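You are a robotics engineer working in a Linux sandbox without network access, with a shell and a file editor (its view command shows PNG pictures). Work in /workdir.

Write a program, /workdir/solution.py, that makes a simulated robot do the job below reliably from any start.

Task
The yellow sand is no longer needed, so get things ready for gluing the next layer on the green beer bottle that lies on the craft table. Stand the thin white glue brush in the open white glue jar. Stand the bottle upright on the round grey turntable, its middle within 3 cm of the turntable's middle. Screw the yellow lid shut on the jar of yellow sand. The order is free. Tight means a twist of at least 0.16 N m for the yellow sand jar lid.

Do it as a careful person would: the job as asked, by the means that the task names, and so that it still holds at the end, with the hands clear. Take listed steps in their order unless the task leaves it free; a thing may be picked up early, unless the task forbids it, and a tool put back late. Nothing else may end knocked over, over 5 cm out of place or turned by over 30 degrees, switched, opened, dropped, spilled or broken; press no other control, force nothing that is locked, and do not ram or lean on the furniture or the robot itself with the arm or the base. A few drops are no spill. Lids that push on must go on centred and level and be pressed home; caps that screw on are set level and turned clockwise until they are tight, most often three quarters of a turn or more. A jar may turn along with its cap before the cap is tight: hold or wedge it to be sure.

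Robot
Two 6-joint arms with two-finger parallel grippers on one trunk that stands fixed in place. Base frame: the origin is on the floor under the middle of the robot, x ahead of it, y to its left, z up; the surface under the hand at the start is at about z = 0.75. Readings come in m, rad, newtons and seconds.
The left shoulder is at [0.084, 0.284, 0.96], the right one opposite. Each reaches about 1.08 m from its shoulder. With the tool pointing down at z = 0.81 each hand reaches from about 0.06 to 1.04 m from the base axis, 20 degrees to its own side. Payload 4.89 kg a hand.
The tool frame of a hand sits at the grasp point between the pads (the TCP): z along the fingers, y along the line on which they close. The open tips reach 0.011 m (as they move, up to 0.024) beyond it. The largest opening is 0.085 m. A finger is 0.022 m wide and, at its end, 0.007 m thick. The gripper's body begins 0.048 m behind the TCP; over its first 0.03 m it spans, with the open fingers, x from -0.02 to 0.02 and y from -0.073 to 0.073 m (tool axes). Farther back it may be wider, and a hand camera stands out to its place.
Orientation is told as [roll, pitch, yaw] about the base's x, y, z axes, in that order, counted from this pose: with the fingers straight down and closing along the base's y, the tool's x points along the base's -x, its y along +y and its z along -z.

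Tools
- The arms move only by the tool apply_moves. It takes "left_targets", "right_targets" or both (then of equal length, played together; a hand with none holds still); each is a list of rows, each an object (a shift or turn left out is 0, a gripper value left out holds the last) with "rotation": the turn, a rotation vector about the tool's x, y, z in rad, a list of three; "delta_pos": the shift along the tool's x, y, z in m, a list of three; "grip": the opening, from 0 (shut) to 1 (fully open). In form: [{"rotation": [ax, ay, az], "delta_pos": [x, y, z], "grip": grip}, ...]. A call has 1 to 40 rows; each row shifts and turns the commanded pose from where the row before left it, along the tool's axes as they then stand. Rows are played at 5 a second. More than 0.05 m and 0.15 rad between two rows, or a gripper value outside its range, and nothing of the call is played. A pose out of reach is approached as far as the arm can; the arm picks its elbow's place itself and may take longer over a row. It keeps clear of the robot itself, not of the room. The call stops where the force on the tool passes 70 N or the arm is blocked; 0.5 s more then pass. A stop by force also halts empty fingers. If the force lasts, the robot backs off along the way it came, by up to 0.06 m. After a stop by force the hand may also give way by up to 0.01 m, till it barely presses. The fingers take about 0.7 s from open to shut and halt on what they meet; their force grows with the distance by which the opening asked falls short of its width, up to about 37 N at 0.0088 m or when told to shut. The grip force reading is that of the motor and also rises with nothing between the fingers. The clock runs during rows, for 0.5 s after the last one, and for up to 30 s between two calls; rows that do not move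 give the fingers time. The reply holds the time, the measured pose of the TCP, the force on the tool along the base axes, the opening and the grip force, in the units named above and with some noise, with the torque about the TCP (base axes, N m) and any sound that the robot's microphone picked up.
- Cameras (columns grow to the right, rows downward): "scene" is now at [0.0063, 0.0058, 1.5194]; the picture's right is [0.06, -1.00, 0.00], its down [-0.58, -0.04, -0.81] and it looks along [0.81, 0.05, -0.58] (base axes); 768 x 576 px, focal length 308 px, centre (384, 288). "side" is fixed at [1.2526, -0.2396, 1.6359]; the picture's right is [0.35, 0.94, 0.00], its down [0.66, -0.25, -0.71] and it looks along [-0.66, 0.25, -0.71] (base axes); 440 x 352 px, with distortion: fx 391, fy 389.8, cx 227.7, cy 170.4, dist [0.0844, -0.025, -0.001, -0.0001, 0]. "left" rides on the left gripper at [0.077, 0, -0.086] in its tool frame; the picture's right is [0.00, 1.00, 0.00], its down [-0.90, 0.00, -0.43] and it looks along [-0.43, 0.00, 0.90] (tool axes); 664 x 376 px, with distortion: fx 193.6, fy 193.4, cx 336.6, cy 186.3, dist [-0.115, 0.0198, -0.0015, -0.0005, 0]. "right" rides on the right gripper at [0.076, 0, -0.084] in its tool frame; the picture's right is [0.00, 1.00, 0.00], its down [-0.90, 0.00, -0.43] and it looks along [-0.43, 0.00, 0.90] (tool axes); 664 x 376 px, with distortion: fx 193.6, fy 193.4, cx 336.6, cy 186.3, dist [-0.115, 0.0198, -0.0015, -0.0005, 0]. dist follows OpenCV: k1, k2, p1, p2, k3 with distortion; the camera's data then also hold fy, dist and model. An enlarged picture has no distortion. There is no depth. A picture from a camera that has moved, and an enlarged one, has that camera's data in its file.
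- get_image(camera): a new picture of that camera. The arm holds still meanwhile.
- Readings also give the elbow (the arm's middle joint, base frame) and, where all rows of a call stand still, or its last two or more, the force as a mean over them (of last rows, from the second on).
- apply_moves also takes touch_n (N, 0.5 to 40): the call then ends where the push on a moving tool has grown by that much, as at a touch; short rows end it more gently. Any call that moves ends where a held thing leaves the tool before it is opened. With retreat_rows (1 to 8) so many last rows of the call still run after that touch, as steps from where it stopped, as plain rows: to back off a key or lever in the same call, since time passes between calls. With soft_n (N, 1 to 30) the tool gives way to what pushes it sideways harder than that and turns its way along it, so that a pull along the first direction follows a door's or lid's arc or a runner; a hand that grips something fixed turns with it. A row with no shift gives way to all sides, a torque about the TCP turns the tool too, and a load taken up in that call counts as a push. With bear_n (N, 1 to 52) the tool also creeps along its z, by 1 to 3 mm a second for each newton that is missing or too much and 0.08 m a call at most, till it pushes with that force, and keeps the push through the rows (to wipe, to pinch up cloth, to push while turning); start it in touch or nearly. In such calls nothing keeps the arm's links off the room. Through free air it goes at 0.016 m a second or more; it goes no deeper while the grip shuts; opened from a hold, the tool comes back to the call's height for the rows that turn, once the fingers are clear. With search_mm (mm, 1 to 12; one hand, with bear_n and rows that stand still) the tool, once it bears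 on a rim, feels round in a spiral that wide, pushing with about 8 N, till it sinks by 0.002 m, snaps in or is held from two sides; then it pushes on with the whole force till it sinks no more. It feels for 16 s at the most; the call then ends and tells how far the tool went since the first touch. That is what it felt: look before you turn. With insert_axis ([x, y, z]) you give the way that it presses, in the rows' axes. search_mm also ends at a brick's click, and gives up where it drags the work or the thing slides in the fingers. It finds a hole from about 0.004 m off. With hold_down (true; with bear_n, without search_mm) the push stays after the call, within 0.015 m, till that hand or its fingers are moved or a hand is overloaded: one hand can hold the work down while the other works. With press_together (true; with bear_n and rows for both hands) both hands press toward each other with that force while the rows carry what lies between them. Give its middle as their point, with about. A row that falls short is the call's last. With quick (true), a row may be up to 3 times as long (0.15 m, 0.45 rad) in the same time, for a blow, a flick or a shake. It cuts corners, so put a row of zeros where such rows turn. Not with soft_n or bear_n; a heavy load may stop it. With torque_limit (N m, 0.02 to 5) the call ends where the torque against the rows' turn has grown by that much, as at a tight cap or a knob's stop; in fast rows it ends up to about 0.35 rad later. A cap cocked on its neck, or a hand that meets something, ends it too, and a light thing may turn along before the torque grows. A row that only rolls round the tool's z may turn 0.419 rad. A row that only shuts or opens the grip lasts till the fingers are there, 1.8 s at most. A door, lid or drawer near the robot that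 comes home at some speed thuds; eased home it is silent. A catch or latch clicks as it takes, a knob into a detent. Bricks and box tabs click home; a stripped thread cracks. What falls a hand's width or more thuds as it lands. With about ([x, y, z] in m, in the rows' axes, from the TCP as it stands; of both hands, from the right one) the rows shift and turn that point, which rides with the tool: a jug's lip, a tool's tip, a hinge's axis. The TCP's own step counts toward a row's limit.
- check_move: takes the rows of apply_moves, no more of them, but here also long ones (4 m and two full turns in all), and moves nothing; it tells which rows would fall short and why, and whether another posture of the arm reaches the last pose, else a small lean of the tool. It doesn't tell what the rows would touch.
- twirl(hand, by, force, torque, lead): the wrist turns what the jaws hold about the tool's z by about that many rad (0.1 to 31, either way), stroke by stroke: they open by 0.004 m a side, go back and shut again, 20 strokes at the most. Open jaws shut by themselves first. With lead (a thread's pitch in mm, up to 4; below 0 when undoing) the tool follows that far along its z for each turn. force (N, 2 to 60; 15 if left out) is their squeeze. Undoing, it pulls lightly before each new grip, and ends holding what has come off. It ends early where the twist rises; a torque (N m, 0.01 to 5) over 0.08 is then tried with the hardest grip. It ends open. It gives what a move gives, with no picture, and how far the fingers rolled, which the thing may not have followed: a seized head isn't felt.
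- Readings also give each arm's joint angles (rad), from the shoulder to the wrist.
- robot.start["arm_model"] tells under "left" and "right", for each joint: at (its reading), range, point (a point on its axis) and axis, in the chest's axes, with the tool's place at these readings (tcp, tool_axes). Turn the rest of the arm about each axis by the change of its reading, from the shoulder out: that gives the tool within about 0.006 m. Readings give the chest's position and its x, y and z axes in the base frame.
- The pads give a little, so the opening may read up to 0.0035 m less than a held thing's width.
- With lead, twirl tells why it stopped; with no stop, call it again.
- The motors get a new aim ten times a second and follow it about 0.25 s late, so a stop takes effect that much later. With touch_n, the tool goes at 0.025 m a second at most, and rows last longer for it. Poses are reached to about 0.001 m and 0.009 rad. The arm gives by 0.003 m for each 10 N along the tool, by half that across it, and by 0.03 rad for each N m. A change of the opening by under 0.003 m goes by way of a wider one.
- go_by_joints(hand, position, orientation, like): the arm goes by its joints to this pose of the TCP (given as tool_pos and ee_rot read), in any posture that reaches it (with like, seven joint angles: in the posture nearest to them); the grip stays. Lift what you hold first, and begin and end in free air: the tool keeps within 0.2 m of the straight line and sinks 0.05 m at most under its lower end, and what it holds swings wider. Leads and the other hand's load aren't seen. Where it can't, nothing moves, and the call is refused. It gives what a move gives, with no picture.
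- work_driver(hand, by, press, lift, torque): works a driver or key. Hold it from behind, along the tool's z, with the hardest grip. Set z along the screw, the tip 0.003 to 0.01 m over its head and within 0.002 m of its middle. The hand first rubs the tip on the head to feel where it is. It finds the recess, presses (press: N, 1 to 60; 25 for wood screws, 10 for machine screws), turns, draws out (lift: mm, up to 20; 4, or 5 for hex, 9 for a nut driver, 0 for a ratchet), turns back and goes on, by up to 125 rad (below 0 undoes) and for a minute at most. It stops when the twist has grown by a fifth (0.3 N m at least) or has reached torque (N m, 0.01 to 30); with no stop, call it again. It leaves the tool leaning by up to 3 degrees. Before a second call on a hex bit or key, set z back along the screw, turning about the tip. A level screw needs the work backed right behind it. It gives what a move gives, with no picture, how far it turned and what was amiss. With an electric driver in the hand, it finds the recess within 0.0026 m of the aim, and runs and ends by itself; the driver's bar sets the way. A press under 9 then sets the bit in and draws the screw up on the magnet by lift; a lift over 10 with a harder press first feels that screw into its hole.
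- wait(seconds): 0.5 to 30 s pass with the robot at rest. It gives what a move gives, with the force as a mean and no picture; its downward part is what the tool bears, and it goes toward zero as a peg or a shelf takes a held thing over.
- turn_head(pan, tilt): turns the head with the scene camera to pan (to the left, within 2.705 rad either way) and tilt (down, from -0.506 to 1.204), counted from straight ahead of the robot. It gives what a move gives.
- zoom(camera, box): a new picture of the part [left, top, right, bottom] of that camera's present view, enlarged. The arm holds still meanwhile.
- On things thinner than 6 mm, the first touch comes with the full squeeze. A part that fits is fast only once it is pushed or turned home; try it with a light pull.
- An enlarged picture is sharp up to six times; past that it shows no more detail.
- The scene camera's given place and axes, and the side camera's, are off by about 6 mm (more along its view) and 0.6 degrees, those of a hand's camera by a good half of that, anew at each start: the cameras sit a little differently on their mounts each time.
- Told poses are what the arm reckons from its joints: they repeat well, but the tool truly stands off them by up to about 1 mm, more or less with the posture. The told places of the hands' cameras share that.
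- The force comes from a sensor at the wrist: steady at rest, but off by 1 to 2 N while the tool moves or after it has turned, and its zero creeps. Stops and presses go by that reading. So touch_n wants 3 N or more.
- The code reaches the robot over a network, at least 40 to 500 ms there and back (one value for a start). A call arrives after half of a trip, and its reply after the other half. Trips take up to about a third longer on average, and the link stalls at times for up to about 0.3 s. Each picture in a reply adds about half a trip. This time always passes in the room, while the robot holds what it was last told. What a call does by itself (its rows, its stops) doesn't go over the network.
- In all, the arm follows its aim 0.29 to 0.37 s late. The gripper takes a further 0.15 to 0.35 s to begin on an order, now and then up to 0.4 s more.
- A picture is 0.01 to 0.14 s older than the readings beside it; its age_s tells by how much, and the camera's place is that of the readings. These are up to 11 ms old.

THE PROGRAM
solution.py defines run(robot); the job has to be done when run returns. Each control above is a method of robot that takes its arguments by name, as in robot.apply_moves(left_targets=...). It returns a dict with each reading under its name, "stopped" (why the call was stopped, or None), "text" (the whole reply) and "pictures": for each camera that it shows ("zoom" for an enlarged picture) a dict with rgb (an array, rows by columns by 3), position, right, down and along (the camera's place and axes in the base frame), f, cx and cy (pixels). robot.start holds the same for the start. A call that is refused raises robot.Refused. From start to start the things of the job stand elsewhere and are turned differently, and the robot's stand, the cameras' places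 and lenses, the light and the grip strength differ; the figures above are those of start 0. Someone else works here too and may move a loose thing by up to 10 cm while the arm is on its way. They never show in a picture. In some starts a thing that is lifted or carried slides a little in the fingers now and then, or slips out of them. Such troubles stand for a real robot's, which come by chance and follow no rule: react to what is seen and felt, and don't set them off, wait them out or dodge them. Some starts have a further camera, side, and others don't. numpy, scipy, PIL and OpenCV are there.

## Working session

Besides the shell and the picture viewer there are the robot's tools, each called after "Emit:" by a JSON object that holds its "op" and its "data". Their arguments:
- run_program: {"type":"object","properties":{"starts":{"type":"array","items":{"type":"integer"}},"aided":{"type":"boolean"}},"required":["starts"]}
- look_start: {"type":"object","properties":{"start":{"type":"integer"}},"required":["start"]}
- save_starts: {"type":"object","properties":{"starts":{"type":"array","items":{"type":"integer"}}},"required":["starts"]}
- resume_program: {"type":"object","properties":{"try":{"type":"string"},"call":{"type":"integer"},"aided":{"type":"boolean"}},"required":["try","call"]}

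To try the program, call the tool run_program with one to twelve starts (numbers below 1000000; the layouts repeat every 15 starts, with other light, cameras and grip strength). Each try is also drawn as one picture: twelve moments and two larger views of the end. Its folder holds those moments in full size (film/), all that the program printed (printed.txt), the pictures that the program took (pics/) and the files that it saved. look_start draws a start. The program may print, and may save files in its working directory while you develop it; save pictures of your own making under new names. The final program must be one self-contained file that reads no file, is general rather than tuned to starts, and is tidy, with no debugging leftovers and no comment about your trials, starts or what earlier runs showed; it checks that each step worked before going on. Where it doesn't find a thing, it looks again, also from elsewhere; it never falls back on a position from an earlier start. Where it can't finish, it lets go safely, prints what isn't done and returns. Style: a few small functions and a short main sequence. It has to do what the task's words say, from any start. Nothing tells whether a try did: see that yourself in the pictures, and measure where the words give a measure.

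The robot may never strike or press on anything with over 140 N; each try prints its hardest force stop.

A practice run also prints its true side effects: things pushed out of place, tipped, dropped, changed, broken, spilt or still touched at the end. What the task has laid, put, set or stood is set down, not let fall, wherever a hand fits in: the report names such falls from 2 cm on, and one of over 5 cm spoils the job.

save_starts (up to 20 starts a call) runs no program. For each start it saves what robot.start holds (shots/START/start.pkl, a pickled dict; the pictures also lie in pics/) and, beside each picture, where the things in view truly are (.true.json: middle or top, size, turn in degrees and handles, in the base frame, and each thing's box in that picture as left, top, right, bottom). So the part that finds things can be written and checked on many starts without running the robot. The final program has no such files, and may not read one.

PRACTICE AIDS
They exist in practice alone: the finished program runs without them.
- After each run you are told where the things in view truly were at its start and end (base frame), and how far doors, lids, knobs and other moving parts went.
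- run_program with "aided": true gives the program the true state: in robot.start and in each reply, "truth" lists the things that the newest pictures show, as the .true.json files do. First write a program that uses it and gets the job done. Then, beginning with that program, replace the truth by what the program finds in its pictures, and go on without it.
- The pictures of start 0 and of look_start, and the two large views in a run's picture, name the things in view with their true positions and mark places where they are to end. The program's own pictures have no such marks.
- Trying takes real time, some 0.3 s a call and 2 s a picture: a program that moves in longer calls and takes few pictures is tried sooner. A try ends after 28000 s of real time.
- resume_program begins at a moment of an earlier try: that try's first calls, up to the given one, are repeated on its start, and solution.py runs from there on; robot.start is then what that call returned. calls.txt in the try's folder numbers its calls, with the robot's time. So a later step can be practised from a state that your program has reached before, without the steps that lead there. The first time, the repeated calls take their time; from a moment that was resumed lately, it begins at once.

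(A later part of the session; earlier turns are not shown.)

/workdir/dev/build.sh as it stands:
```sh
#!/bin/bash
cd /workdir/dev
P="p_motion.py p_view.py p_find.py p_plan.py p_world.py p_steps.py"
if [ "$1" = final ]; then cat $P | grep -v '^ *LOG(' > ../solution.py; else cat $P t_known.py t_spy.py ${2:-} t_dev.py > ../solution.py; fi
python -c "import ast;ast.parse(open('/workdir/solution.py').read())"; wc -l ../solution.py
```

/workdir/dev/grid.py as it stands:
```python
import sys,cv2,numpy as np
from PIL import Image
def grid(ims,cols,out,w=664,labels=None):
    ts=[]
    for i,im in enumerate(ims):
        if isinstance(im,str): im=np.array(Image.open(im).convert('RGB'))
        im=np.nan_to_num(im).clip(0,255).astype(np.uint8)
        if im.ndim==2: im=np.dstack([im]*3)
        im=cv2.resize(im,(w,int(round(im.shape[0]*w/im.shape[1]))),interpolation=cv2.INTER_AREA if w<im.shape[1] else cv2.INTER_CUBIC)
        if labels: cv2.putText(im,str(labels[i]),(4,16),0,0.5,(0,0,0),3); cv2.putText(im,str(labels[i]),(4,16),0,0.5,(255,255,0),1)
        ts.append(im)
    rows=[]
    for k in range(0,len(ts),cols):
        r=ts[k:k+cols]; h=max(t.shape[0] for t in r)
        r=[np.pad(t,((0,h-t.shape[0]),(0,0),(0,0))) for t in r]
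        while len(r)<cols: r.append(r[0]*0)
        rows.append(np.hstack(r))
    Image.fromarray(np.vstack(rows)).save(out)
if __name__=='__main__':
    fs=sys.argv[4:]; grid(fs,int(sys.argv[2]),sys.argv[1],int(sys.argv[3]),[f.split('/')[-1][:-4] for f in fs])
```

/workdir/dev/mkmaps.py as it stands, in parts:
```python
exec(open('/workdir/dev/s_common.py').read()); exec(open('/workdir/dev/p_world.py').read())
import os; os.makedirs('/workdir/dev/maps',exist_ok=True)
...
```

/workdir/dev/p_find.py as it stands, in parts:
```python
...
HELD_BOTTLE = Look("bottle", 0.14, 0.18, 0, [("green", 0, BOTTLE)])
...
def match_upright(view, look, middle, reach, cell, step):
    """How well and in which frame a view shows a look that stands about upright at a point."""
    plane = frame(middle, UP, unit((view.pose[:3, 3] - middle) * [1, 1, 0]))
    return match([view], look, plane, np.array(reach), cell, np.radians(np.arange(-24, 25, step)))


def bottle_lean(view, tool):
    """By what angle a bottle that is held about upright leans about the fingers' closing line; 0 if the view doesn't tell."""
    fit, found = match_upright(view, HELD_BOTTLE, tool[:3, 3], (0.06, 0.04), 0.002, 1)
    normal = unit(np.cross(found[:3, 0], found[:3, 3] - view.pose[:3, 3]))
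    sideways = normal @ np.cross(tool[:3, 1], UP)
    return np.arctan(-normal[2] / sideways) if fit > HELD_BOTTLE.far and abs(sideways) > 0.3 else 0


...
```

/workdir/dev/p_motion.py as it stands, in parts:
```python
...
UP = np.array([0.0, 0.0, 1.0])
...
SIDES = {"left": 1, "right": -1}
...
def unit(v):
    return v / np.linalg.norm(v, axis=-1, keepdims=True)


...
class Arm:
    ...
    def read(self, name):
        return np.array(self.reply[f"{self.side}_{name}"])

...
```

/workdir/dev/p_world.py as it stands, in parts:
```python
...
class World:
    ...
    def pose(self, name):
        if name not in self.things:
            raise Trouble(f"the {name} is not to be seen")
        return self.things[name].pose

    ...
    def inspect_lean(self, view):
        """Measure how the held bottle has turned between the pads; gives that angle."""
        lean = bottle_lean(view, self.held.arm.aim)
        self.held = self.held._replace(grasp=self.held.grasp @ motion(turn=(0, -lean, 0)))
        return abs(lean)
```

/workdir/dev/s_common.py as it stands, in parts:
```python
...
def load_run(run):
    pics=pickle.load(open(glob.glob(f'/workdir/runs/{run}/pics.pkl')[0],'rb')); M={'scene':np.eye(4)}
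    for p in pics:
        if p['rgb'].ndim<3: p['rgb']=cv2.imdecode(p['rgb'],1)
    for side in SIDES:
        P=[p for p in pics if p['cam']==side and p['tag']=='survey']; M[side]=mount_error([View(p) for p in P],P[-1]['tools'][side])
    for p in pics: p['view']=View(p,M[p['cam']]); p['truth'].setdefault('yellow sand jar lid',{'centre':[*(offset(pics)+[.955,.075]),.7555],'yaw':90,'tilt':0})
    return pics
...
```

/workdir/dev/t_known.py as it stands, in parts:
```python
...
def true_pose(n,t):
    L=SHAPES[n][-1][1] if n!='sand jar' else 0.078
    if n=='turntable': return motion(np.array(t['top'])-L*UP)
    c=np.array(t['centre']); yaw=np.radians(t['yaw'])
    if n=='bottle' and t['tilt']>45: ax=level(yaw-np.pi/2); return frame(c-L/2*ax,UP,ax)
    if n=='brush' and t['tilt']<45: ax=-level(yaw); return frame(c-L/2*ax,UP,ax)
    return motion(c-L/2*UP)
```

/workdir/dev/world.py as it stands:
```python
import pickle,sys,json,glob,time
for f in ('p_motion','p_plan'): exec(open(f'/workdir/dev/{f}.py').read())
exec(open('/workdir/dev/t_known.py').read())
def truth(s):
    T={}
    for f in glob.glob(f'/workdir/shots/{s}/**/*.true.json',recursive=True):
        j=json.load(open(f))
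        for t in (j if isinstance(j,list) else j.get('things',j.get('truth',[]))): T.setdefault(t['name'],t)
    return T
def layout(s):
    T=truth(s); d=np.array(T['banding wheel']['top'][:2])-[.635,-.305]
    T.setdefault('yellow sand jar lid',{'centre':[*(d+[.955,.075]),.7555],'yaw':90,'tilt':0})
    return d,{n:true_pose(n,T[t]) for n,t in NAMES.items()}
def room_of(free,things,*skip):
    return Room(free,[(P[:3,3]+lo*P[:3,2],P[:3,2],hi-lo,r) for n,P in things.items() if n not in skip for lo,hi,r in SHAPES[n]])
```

```bash
cd /workdir && cat dev/s_common.py dev/t_spy.py dev/t_dev.py dev/t_pert.py dev/lg.sh dev/both.sh; ls runs | tail -20; ls runs/034_start77
```

```text
import pickle,sys,json,glob,time,warnings
warnings.simplefilter('ignore')
sys.path.insert(0,'/workdir/dev')
from grid import grid
for f in ('p_motion','p_plan','p_view','p_find'): exec(open(f'/workdir/dev/{f}.py').read())
exec(open('/workdir/dev/t_known.py').read())
def load_run(run):
    pics=pickle.load(open(glob.glob(f'/workdir/runs/{run}/pics.pkl')[0],'rb')); M={'scene':np.eye(4)}
    for p in pics:
        if p['rgb'].ndim<3: p['rgb']=cv2.imdecode(p['rgb'],1)
    for side in SIDES:
        P=[p for p in pics if p['cam']==side and p['tag']=='survey']; M[side]=mount_error([View(p) for p in P],P[-1]['tools'][side])
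    for p in pics: p['view']=View(p,M[p['cam']]); p['truth'].setdefault('yellow sand jar lid',{'centre':[*(offset(pics)+[.955,.075]),.7555],'yaw':90,'tilt':0})
    return pics
def views(pics,tag,cams=('left','right')): return [p['view'] for p in pics if p['tag']==tag and p['cam'] in cams]
def offset(pics):
    return np.round((np.array([p for p in pics if p['tag']=='survey'][-1]['truth']['banding wheel']['top'][:2])-[.635,-.305])/.05)*.05
col=lambda H,k=4: cv2.applyColorMap((ramp(H,0.75,1.05)*255).astype(np.uint8),cv2.COLORMAP_TURBO)[::-1,::-1,::-1].repeat(k,0).repeat(k,1)

ALLRUNS=['017_start24']+[f'018_start{s}' for s in (30,31,33,34,35,36,40,42)]+['021_start1']+[f'022_start{s}' for s in (45,49,54,57)]
def err(name,P,truth):
    Q=true_pose(name,truth[NAMES[name]]); L=SHAPES[name][-1][1]
    d=(carry(P,np.array([L/2*UP]))-carry(Q,np.array([L/2*UP])))[0]
    if abs(Q[2,2])<0.5: return f"al{d@Q[:3,2]*1000:+.1f} lat{d@Q[:3,1]*1000:+.1f} h{np.degrees(np.arctan2(P[:3,2]@Q[:3,1],P[:3,2]@Q[:3,2])):+.1f}"
    return f"{d[0]*1000:+.1f},{d[1]*1000:+.1f}"

class Spy:
    """dev only: logs changes of the true state"""
    def __init__(s,robot):
        s.r=robot; s.start=robot.start; s.Refused=robot.Refused; s.T={}; s.last={}; s.tool={}; s.rel={}; s.t=0; s.pics=[]; s.tag=''; s.note(robot.start,'start')
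    def note(s,r,call):
        s.t=r.get('t',s.t)
        for side in SIDES:
            if side+'_tool_pos' in r:
                m=Rotation.from_euler('xyz',r[side+'_ee_rot']).as_matrix(); s.tool[side]=(frame(np.array(r[side+'_tool_pos']),-m[:,0],-m[:,2]),r[side+'_grasp_force'],r[side+'_width'])
        for k in r:
            if not k.startswith(('left','right','chest','head','stopped','text','truth','pictures')) and k not in('t','taken') and 'times;' not in k and 'so far' not in k and call not in('twirl','start'): LOG(f'  [{s.t:.0f}] {k}: {str(r[k])[:120]}')
        for t in r.get('truth',[]):
            n=t['name']
            if n=='banding wheel' and 'top' not in t: continue
            s.T[n]=t
            if n not in NAMES.values() and n not in ('rinsing glass','small spray bottle'): continue
            c=np.array(t.get('centre',t.get('top'))); holder=[k for k,(P,f,w) in s.tool.items() if f>8 and w>0.003 and np.linalg.norm(P[:3,3]-c)<0.08 and (n!='yellow sand jar' or P[2,3]-c[2]<0.045)]
            if holder:
                P=s.tool[holder[0]][0]; rel=(c-P[:3,3])@P[:3,:3]; old=s.rel.get(n)
                if old is None or old[0]!=holder[0]: s.rel[n]=(holder[0],rel)
                elif np.linalg.norm(rel-old[1])>0.0022: LOG(f'  [{s.t:.0f}] SLIDE {n} by {((rel-old[1])*1000).round(1)} at {c} tilt {t.get("tilt")}'); s.rel[n]=(holder[0],rel)
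                s.last[n]=c
            else:
                was=s.rel.pop(n,None)
                if n in s.last and np.linalg.norm(c-s.last[n])>0.005: LOG(f'  [{s.t:.0f}] {"LEFT HAND" if was else "MOVED"} {n} {s.last[n]} -> {c} yaw {t.get("yaw")} tilt {t.get("tilt")} tools {[P[:3,3].round(2).tolist() for P,_,_ in s.tool.values()]}')
                s.last[n]=c
    def __getattr__(s,name):
        def call(**k):
            r=getattr(s.r,name)(**k); s.note(r,name)
            for cam,p in r.get('pictures',{}).items():
                s.pics.append(dict(p,cam=k.get('camera',cam),tag=s.tag,t=s.t,tools={a:b[0] for a,b in s.tool.items()},widths={a:b[2] for a,b in s.tool.items()},truth={n:t for n,t in s.T.items() if n in NAMES.values()}))
            return r
        return call

# dev harness
import traceback, sys
SPY=None
def LOG(*a):
    line=f'[{SPY.t if SPY else 0:.0f}] '+' '.join(str(np.round(x,3)) if isinstance(x,(np.ndarray,float,np.floating)) else str(x) for x in a)
    open('log.txt','a').write(line+'\n')
def e_of(n,P):
    t=SPY.T.get(NAMES[n])
    if t is None: return '?'
    Q=true_pose(n,t); L=SHAPES[n][-1][1]
    return str((1000*(carry(P,np.array([L/2*UP]))-carry(Q,np.array([L/2*UP])))[0]).round(1))+f'a{np.degrees(np.arccos(np.clip(P[:3,2]@Q[:3,2],-1,1))):.1f}t{t.get("tilt")}'
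def wrap(owner,name,after=None,before=None):
    ns=owner if isinstance(owner,dict) else None
    f=ns[name] if ns else getattr(owner,name)
    def g(*a,**k):
        if before: before(*a,**k)
        r=f(*a,**k)
        if after: after(r,*a,**k)
        return r
    if ns: ns[name]=g
    else: setattr(owner,name,g)
def tag(t): SPY.tag=t
G=globals(); NS=[0]
def pre_survey(w): NS[0]+=1; tag('survey' if NS[0]==1 else f'survey{NS[0]}')
def post_survey(r,w):
    tag('close'); LOG('SURVEY',' | '.join(f'{s.state} {e_of(n,s.pose)}' for n,s in w.things.items())); np.save(f'free{NS[0]}.npy',w.free.astype(np.float16))
wrap(World,'survey',post_survey,pre_survey)
FITS=[]
wrap(G,'find',lambda r,*a: FITS.append(f'{r[0]*100:.0f}'))
wrap(G,'find_things',lambda r,*a: LOG('fits',' '.join(f'{k}={f}' for k,f in zip(LOOKS,FITS[-len(LOOKS):]))))
wrap(G,'settle',lambda r,*a: FITS.append(f's{r[0]*100:.0f}'))
wrap(World,'inspect',lambda r,w,v,n: LOG('inspect',n,'moved',r,FITS[-3:] if n=='bottle' else FITS[-1],e_of(n,w.pose(n))))
wrap(World,'track',lambda r,w,v,n: LOG('track',r,FITS[-2:],e_of(n,w.pose(n))))
wrap(G,'measure',lambda r,v,n,g,f: LOG('measure',n,FITS[-1],'shift',(r-g[-1])[:3,3]*1000,e_of(n,r)) if f is ADRIFT else None)
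wrap(G,'plan_transfer',lambda r,room,gr,n,p,g: LOG('plan',n,r[0],[i for i,h in enumerate(HOLDS[n]) if h is r[1]],best_hold(room,r[0],n,p,r[1])[0],best_hold(gr,r[0],n,g,r[1],True)[0]))
UPF=[]
wrap(G,'match_upright',lambda r,*a: UPF.append(r[0]))
wrap(G,'handle_shows',lambda r,*a: LOG('handle',r,np.mean(sorted(UPF[-24:])[-5:])))
wrap(G,'bottle_lean',lambda r,*a: LOG('lean',np.degrees(r),UPF[-1],'true',SPY.T['beer bottle'].get('tilt')))
wrap(G,'let_go',None,lambda w: LOG('let go',w.held.name,e_of(w.held.name,w.held.arm.aim@np.linalg.inv(w.held.grasp)),'foot z',(w.held.arm.aim@np.linalg.inv(w.held.grasp))[2,3]))
wrap(Arm,'twirl',lambda r,a,**k: LOG('twirl',{k:v for k,v in a.reply.items() if not k.startswith(('left','right','chest','head','truth','text','pictures'))}))
wrap(G,'recover',None,lambda w: LOG('RECOVER',str(sys.exc_info()[1]),[f.name for f in traceback.extract_tb(sys.exc_info()[2]) if f.name!='g']))
_run=run
def run(robot):
    global SPY
    SPY=Spy(robot)
    try: _run(SPY)
    finally:
        for p in SPY.pics: p['rgb']=cv2.imencode('.png',p['rgb'])[1]
        pickle.dump(SPY.pics,open('pics.pkl','wb'))

_survey=World.survey; DONE=set()
def survey(w):
    if not DONE: w.misses=int(abs(w.robot.start['left_tool_pos'][0])*1e4)%2+1; LOG('PERT misses',w.misses); DONE.add(1)
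    _survey(w)
World.survey=survey
_il=World.inspect_lean
def inspect_lean(w,view):
    c=view.project(w.held.arm.aim[None,:3,3])[0]; tag('zoomlean')
    w.robot.zoom(camera='scene',box=[int(x) for x in (c[0]-80,c[1]-65,c[0]+80,c[1]+55)]); tag('close')
    return _il(w,view)
World.inspect_lean=inspect_lean
#!/bin/bash
for r in "$@"; do echo == $r; grep -e PERT -e MOVED -e SLIDE -e LEFT -e RECOVER -e press -e twirl -e lean -e 'let go' -e sound -e handle -e 'moved 0.0[1-9]' -e 'moved 0.1' $r/log.txt | sed -e 's/^\[[0-9]*\]   //' -e "s/{'stopped': 'the twist at the wrist//" -e 's/  */ /g' | cut -c1-170; done
#!/bin/bash
cd /workdir; export OMP_NUM_THREADS=1 OPENBLAS_NUM_THREADS=1
python $1 0 2 4 6 8 10 12 14 > /tmp/a.txt 2>&1 & python $1 1 3 5 7 9 11 13 > /tmp/b.txt 2>&1; wait; cat /tmp/a.txt /tmp/b.txt | sort -n -s
027_start69
027_start70
027_start71
027_start72
027_start74
028_start71
029_start71
030_start75
030_start76
030_start79
030_start83
031_start75
032_start75
033_start75
034_start77
034_start78
034_start80
034_start81
034_start82
034_start86
calls.txt
film
film.png
free1.npy
free2.npy
free3.npy
free4.npy
log.txt
pics
pics.pkl
printed.txt
solution.py
```

```bash
cd /workdir && for s in 77 78 80 81 82 86; do echo == $s; grep -a -i "lean" runs/034_start$s/printed.txt | cut -c1-220 | head -12; done
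```

```text
== 77
== 78
== 80
== 81
== 82
== 86
```

```bash
cd /workdir && for s in 77 78 80 81 82 86; do echo == $s; grep -a -e "lean" -e "let go bottle" -e track runs/034_start$s/log.txt | cut -c1-160 | head -12; done
cat > dev/s28.py <<'EOF'
exec(open('/workdir/dev/s_common.py').read())
rows=[]
for s in (77,78,80,81,82,86):
    pics=load_run(f'034_start{s}')
    for i,p in enumerate(pics):
        if p['tag']!='zoomlean': continue
        q=pics[i-1]
        side=min(SIDES,key=lambda a:abs(p['widths'][a]-0.076)); tool=p['tools'][side]
        Q=true_pose('bottle',p['truth']['beer bottle'])
        out=[]
        for v in (q['view'],p['view']):
            fit,found=match_upright(v,HELD_BOTTLE,tool[:3,3],(0.06,0.04),0.002,1)
            normal = unit(np.cross(found[:3, 0], found[:3, 3] - v.pose[:3, 3]))
            sideways = normal @ np.cross(tool[:3, 1], UP)
            out.append(f'{np.degrees(bottle_lean(v,tool)):+5.1f} fit{fit:.2f} sw{sideways:+.2f}')
        print(s,side,p['truth']['beer bottle'].get('tilt'),p['truth']['beer bottle'].get('yaw'),out,tool[:3,3].round(2),tool[:3,1].round(2))
        rows.append(p['rgb'])
from PIL import Image
W=[cv2.resize(r,(400,300)) for r in rows]
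while len(W)%4: W.append(W[0]*0)
Image.fromarray(np.vstack([np.hstack(W[i:i+4]) for i in range(0,len(W),4)])).save('/workdir/out/zl.png')
EOF
python dev/s28.py; cat dev/t_known.py
```

```text
== 77
[420] track 0.001 ['26', '35'] [0.3 0.9 0. ]a0.0tNone
[420] lean -2.689 0.321 true 1
[427] track 0.0 ['28', '27'] [0.3 0.9 0. ]a0.0tNone
[427] lean 0.0 0.33 true 2
[437] let go bottle [-2.9 -0.7  4. ]a0.2t2 foot z 0.817
== 78
[661] track 0.0 ['25', '32'] [-3.  -0.5  0. ]a0.0tNone
[661] lean -4.193 0.252 true 1
[668] track 0.0 ['25', '25'] [-3.  -0.1  0. ]a0.0tNone
[668] lean 6.118 0.259 true 3
[675] track 0.0 ['25', '25'] [-3.  -0.1  0. ]a0.0tNone
[675] lean -6.813 0.264 true 3
[686] let go bottle [-0.3  0.7  6.3]a0.2t4 foot z 0.82
== 80
[391] track 0.0 ['27', '33'] [-0.1 -0.5  0. ]a0.0tNone
[391] lean 0.0 0.274 true 1
[401] let go bottle [-0.7 -0.   0.1]a0.2t1 foot z 0.812
== 81
[350] track 0.0 ['24', '31'] [1.  1.9 0. ]a0.0tNone
[350] lean -2.671 0.305 true 1
[356] track 0.0 ['24', '24'] [1.  1.9 0. ]a0.0tNone
[356] lean 1.378 0.299 true 3
[364] let go bottle [-1.3 -0.5  0.6]a0.4t1 foot z 0.814
== 82
[394] track 0.0 ['22', '34'] [ 0.5 -0.6  0. ]a0.0tNone
[394] lean -3.667 0.263 true 1
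[401] track 0.0 ['21', '22'] [ 0.5 -0.6  0. ]a0.0tNone
[401] lean 3.992 0.26 true 3
[408] track 0.0 ['22', '21'] [ 0.5 -0.6  0. ]a0.0tNone
[408] lean -3.672 0.269 true 1
[418] let go bottle [-2.9 -0.4  1.4]a0.3t3 foot z 0.814
== 86
[383] track 0.001 ['20', '24'] [2.7 3.  0. ]a0.0tNone
[383] lean 0.0 0.279 true 0
[392] let go bottle [-2.5 -0.6  4.4]a0.2t0 foot z 0.816
77 right 1 140.0 [' -2.7 fit0.32 sw+0.74', ' +0.0 fit0.33 sw+0.73'] [ 0.63 -0.35  0.98] [-0.31  0.95 -0.  ]
77 right 2 140.0 [' +0.0 fit0.33 sw+0.73', ' +0.0 fit0.34 sw+0.73'] [ 0.63 -0.35  0.98] [-0.31  0.95  0.  ]
78 right 1 164.0 [' +3.0 fit0.26 sw+0.67', ' -2.8 fit0.28 sw+0.71'] [ 0.63 -0.31  0.98] [-0.31  0.95 -0.  ]
78 right 3 164.0 [' +6.1 fit0.26 sw+0.65', ' +1.5 fit0.30 sw+0.68'] [ 0.63 -0.31  0.98] [-0.31  0.95 -0.  ]
78 right 3 164.0 [' -6.8 fit0.26 sw+0.73', ' -6.8 fit0.28 sw+0.73'] [ 0.63 -0.31  0.98] [-0.31  0.95  0.  ]
80 right 1 142.0 [' +0.0 fit0.27 sw+0.69', ' +0.0 fit0.32 sw+0.69'] [ 0.64 -0.31  0.98] [-0.31  0.95  0.  ]
81 right 1 143.0 [' -2.7 fit0.31 sw+0.75', ' +0.0 fit0.34 sw+0.74'] [ 0.64 -0.35  0.98] [-0.31  0.95  0.01]
81 right 3 143.0 [' +1.4 fit0.30 sw+0.73', ' +1.4 fit0.32 sw+0.73'] [ 0.64 -0.35  0.98] [-0.31  0.95  0.01]
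82 right 1 125.0 [' -3.7 fit0.26 sw+0.54', ' -1.9 fit0.24 sw+0.53'] [ 0.58 -0.36  0.98] [0. 1. 0.]
82 right 3 125.0 [' +4.0 fit0.26 sw+0.50', ' +4.0 fit0.25 sw+0.50'] [ 0.58 -0.36  0.98] [0. 1. 0.]
82 right 1 125.0 [' -3.7 fit0.27 sw+0.54', ' -1.9 fit0.25 sw+0.53'] [ 0.59 -0.36  0.98] [0. 1. 0.]
86 right 0 142.0 [' +0.0 fit0.28 sw+0.69', ' +0.0 fit0.32 sw+0.69'] [ 0.69 -0.35  0.98] [-0.31  0.95 -0.  ]

import pickle, time
np.set_printoptions(precision=3,suppress=True,linewidth=200)
NAMES={'bottle':'beer bottle','turntable':'banding wheel','sand jar':'yellow sand jar','lid':'yellow sand jar lid','glue jar':'glue jar','brush':'glue brush'}
def known_heights(d):
    X,Y=np.meshgrid(np.arange(*AREA[:,0],CELL)-d[0],np.arange(*AREA[:,1],CELL)-d[1],indexing='ij'); H=np.zeros_like(X)
    for x,y,top,r in [(.846,.343,.772,.117),(.9,-.29,.807,.082),(.945,-.125,.782,.05),(.77,-.435,.80,.031),(.545,.495,.875,.048),(.8,-.005,.85,.036),(.815,-.095,.81,.03),(.55,.005,.831,.025),(.558,-.09,.831,.025),(.677,-.076,.79,.042),(.677,-.076,.832,.012),(.545,-.435,.85,.015),(.54,-.188,.975,.02),(.56,-.185,.975,.02),(.59,-.18,.975,.02),(.56,-.185,.88,.03)]:
        m=np.hypot(X-x,Y-y)<r+.003; H[m]=np.maximum(H[m],top)
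    H[(abs(X-.585)<.075)&(abs(Y+.58)<.11)]=.925
    return H
free_of=free_space
def true_pose(n,t):
    L=SHAPES[n][-1][1] if n!='sand jar' else 0.078
    if n=='turntable': return motion(np.array(t['top'])-L*UP)
    c=np.array(t['centre']); yaw=np.radians(t['yaw'])
    if n=='bottle' and t['tilt']>45: ax=level(yaw-np.pi/2); return frame(c-L/2*ax,UP,ax)
    if n=='brush' and t['tilt']<45: ax=-level(yaw); return frame(c-L/2*ax,UP,ax)
    return motion(c-L/2*UP)
```

```bash
cd /workdir && python - <<'EOF'
p='dev/p_world.py'; s=open(p).read()
old='''        """Measure how the held bottle has turned between the pads; gives that angle."""
        lean = bottle_lean(view, self.held.arm.aim)
'''
new='''        """Allow for most of the turn that the held bottle seems to have made between the pads; gives that angle."""
        lean = 0.6 * bottle_lean(view, self.held.arm.aim)
'''
assert old in s
open(p,'w').write(s.replace(old,new))
EOF
dev/build.sh final; grep -n "LOG" solution.py; python -m pyflakes solution.py 2>&1 | head; awk '{ if (length($0)>140) print FILENAME": "FNR": "length($0) }' solution.py; python - <<'EOF'
import ast,re
src=open('/workdir/solution.py').read(); t=ast.parse(src)
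names=[]
for n in ast.walk(t):
    if isinstance(n,(ast.FunctionDef,ast.ClassDef)): names.append(n.name)
for n in t.body:
    if isinstance(n,ast.Assign):
        for x in ast.walk(n.targets[0]):
            if isinstance(x,ast.Name): names.append(x.id)
    if isinstance(n,(ast.Import,ast.ImportFrom)): names+= [a.asname or a.name for a in n.names]
print([n for n in names if len(re.findall(r'\b'+n+r'\b',src))<2])
EOF
time dev/both.sh dev/fake.py 2>&1 | cut -c1-200 | tail -20
```

```text
986 ../solution.py
python3.13: No module named pyflakes
[]
0 lid l1 13/56 az48 | san l0 48/44 az54 | bot r0 15/43 az18 | bru l0 26/59 az102  carry_to<carry_over:10
1 lid l2 57/46 az-54 | san r0 34/31 az54 | bot r2 58/49 az30 | bru l0 26/64 az102  carry_to<carry_over:11 carry_to<carry_over:9
2 lid l1 40/64 az-96 | san l0 59/59 az-102 | bot r0 70/42 az24 | bru l0 33/39 az108  carry_to<carry_over:10
3 lid l1 57/31 az102 | san l0 26/24 az96 | bot r0 60/43 az18 | bru l0 26/60 az96  carry_to<carry_over:10 carry_to<carry_over:8
4 lid l0 39/43 az-114 | san l0 34/29 az-114 | bot r0 17/27 az-0 | bru l0 30/59 az96  carry_to<carry_over:10 carry_to<carry_over:11 carry_to<carry_over:9
5 lid l1 58/41 az-108 | san l0 38/33 az-96 | bot r0 16/43 az18 | bru l0 26/61 az96  carry_to<carry_over:10 carry_to<carry_over:11
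6 lid l1 55/36 az-66 | san l0 39/36 az108 | bot r0 60/43 az18 | bru l0 26/59 az96  carry_to<carry_over:10
7 lid l2 58/44 az-36 | san r1 58/58 az42 | bot r2 58/43 az30 | bru l0 33/39 az108  carry_to<carry_over:11 carry_to<carry_over:9
8 lid l2 41/40 az-42 | san r1 35/35 az72 | bot r0 70/42 az24 | bru l0 33/39 az108  carry_to<carry_over:11
9 lid l2 57/26 az24 | san l0 17/15 az138 | bot r0 55/40 az12 | bru l2 22/50 az96  carry_to<carry_over:11 carry_to<carry_over:5
10 lid l0 30/30 az-60 | san l0 20/19 az-162 | bot r2 58/49 az30 | bru l0 26/59 az96  carry_to<carry_over:10 carry_to<carry_over:9
11 lid l3 26/76 az-78 | san l0 68/68 az-84 | bot r0 63/42 az24 | bru l0 33/39 az108  carry_to<carry_over:11
12 lid r0 40/35 az102 | san l0 32/29 az102 | bot r2 22/47 az24 | bru l2 7/55 az96  carry_to<carry_over:10 carry_to<carry_over:9
13 lid l1 19/38 az54 | san r0 37/37 az60 | bot r0 70/42 az24 | bru l0 33/39 az108  carry_to<carry_over:10
14 lid l1 12/42 az48 | san l0 41/41 az48 | bot r0 63/42 az24 | bru l0 33/39 az108  carry_to<carry_over:10
real	2m12.673s
user	4m6.028s
sys	0m2.742s
```

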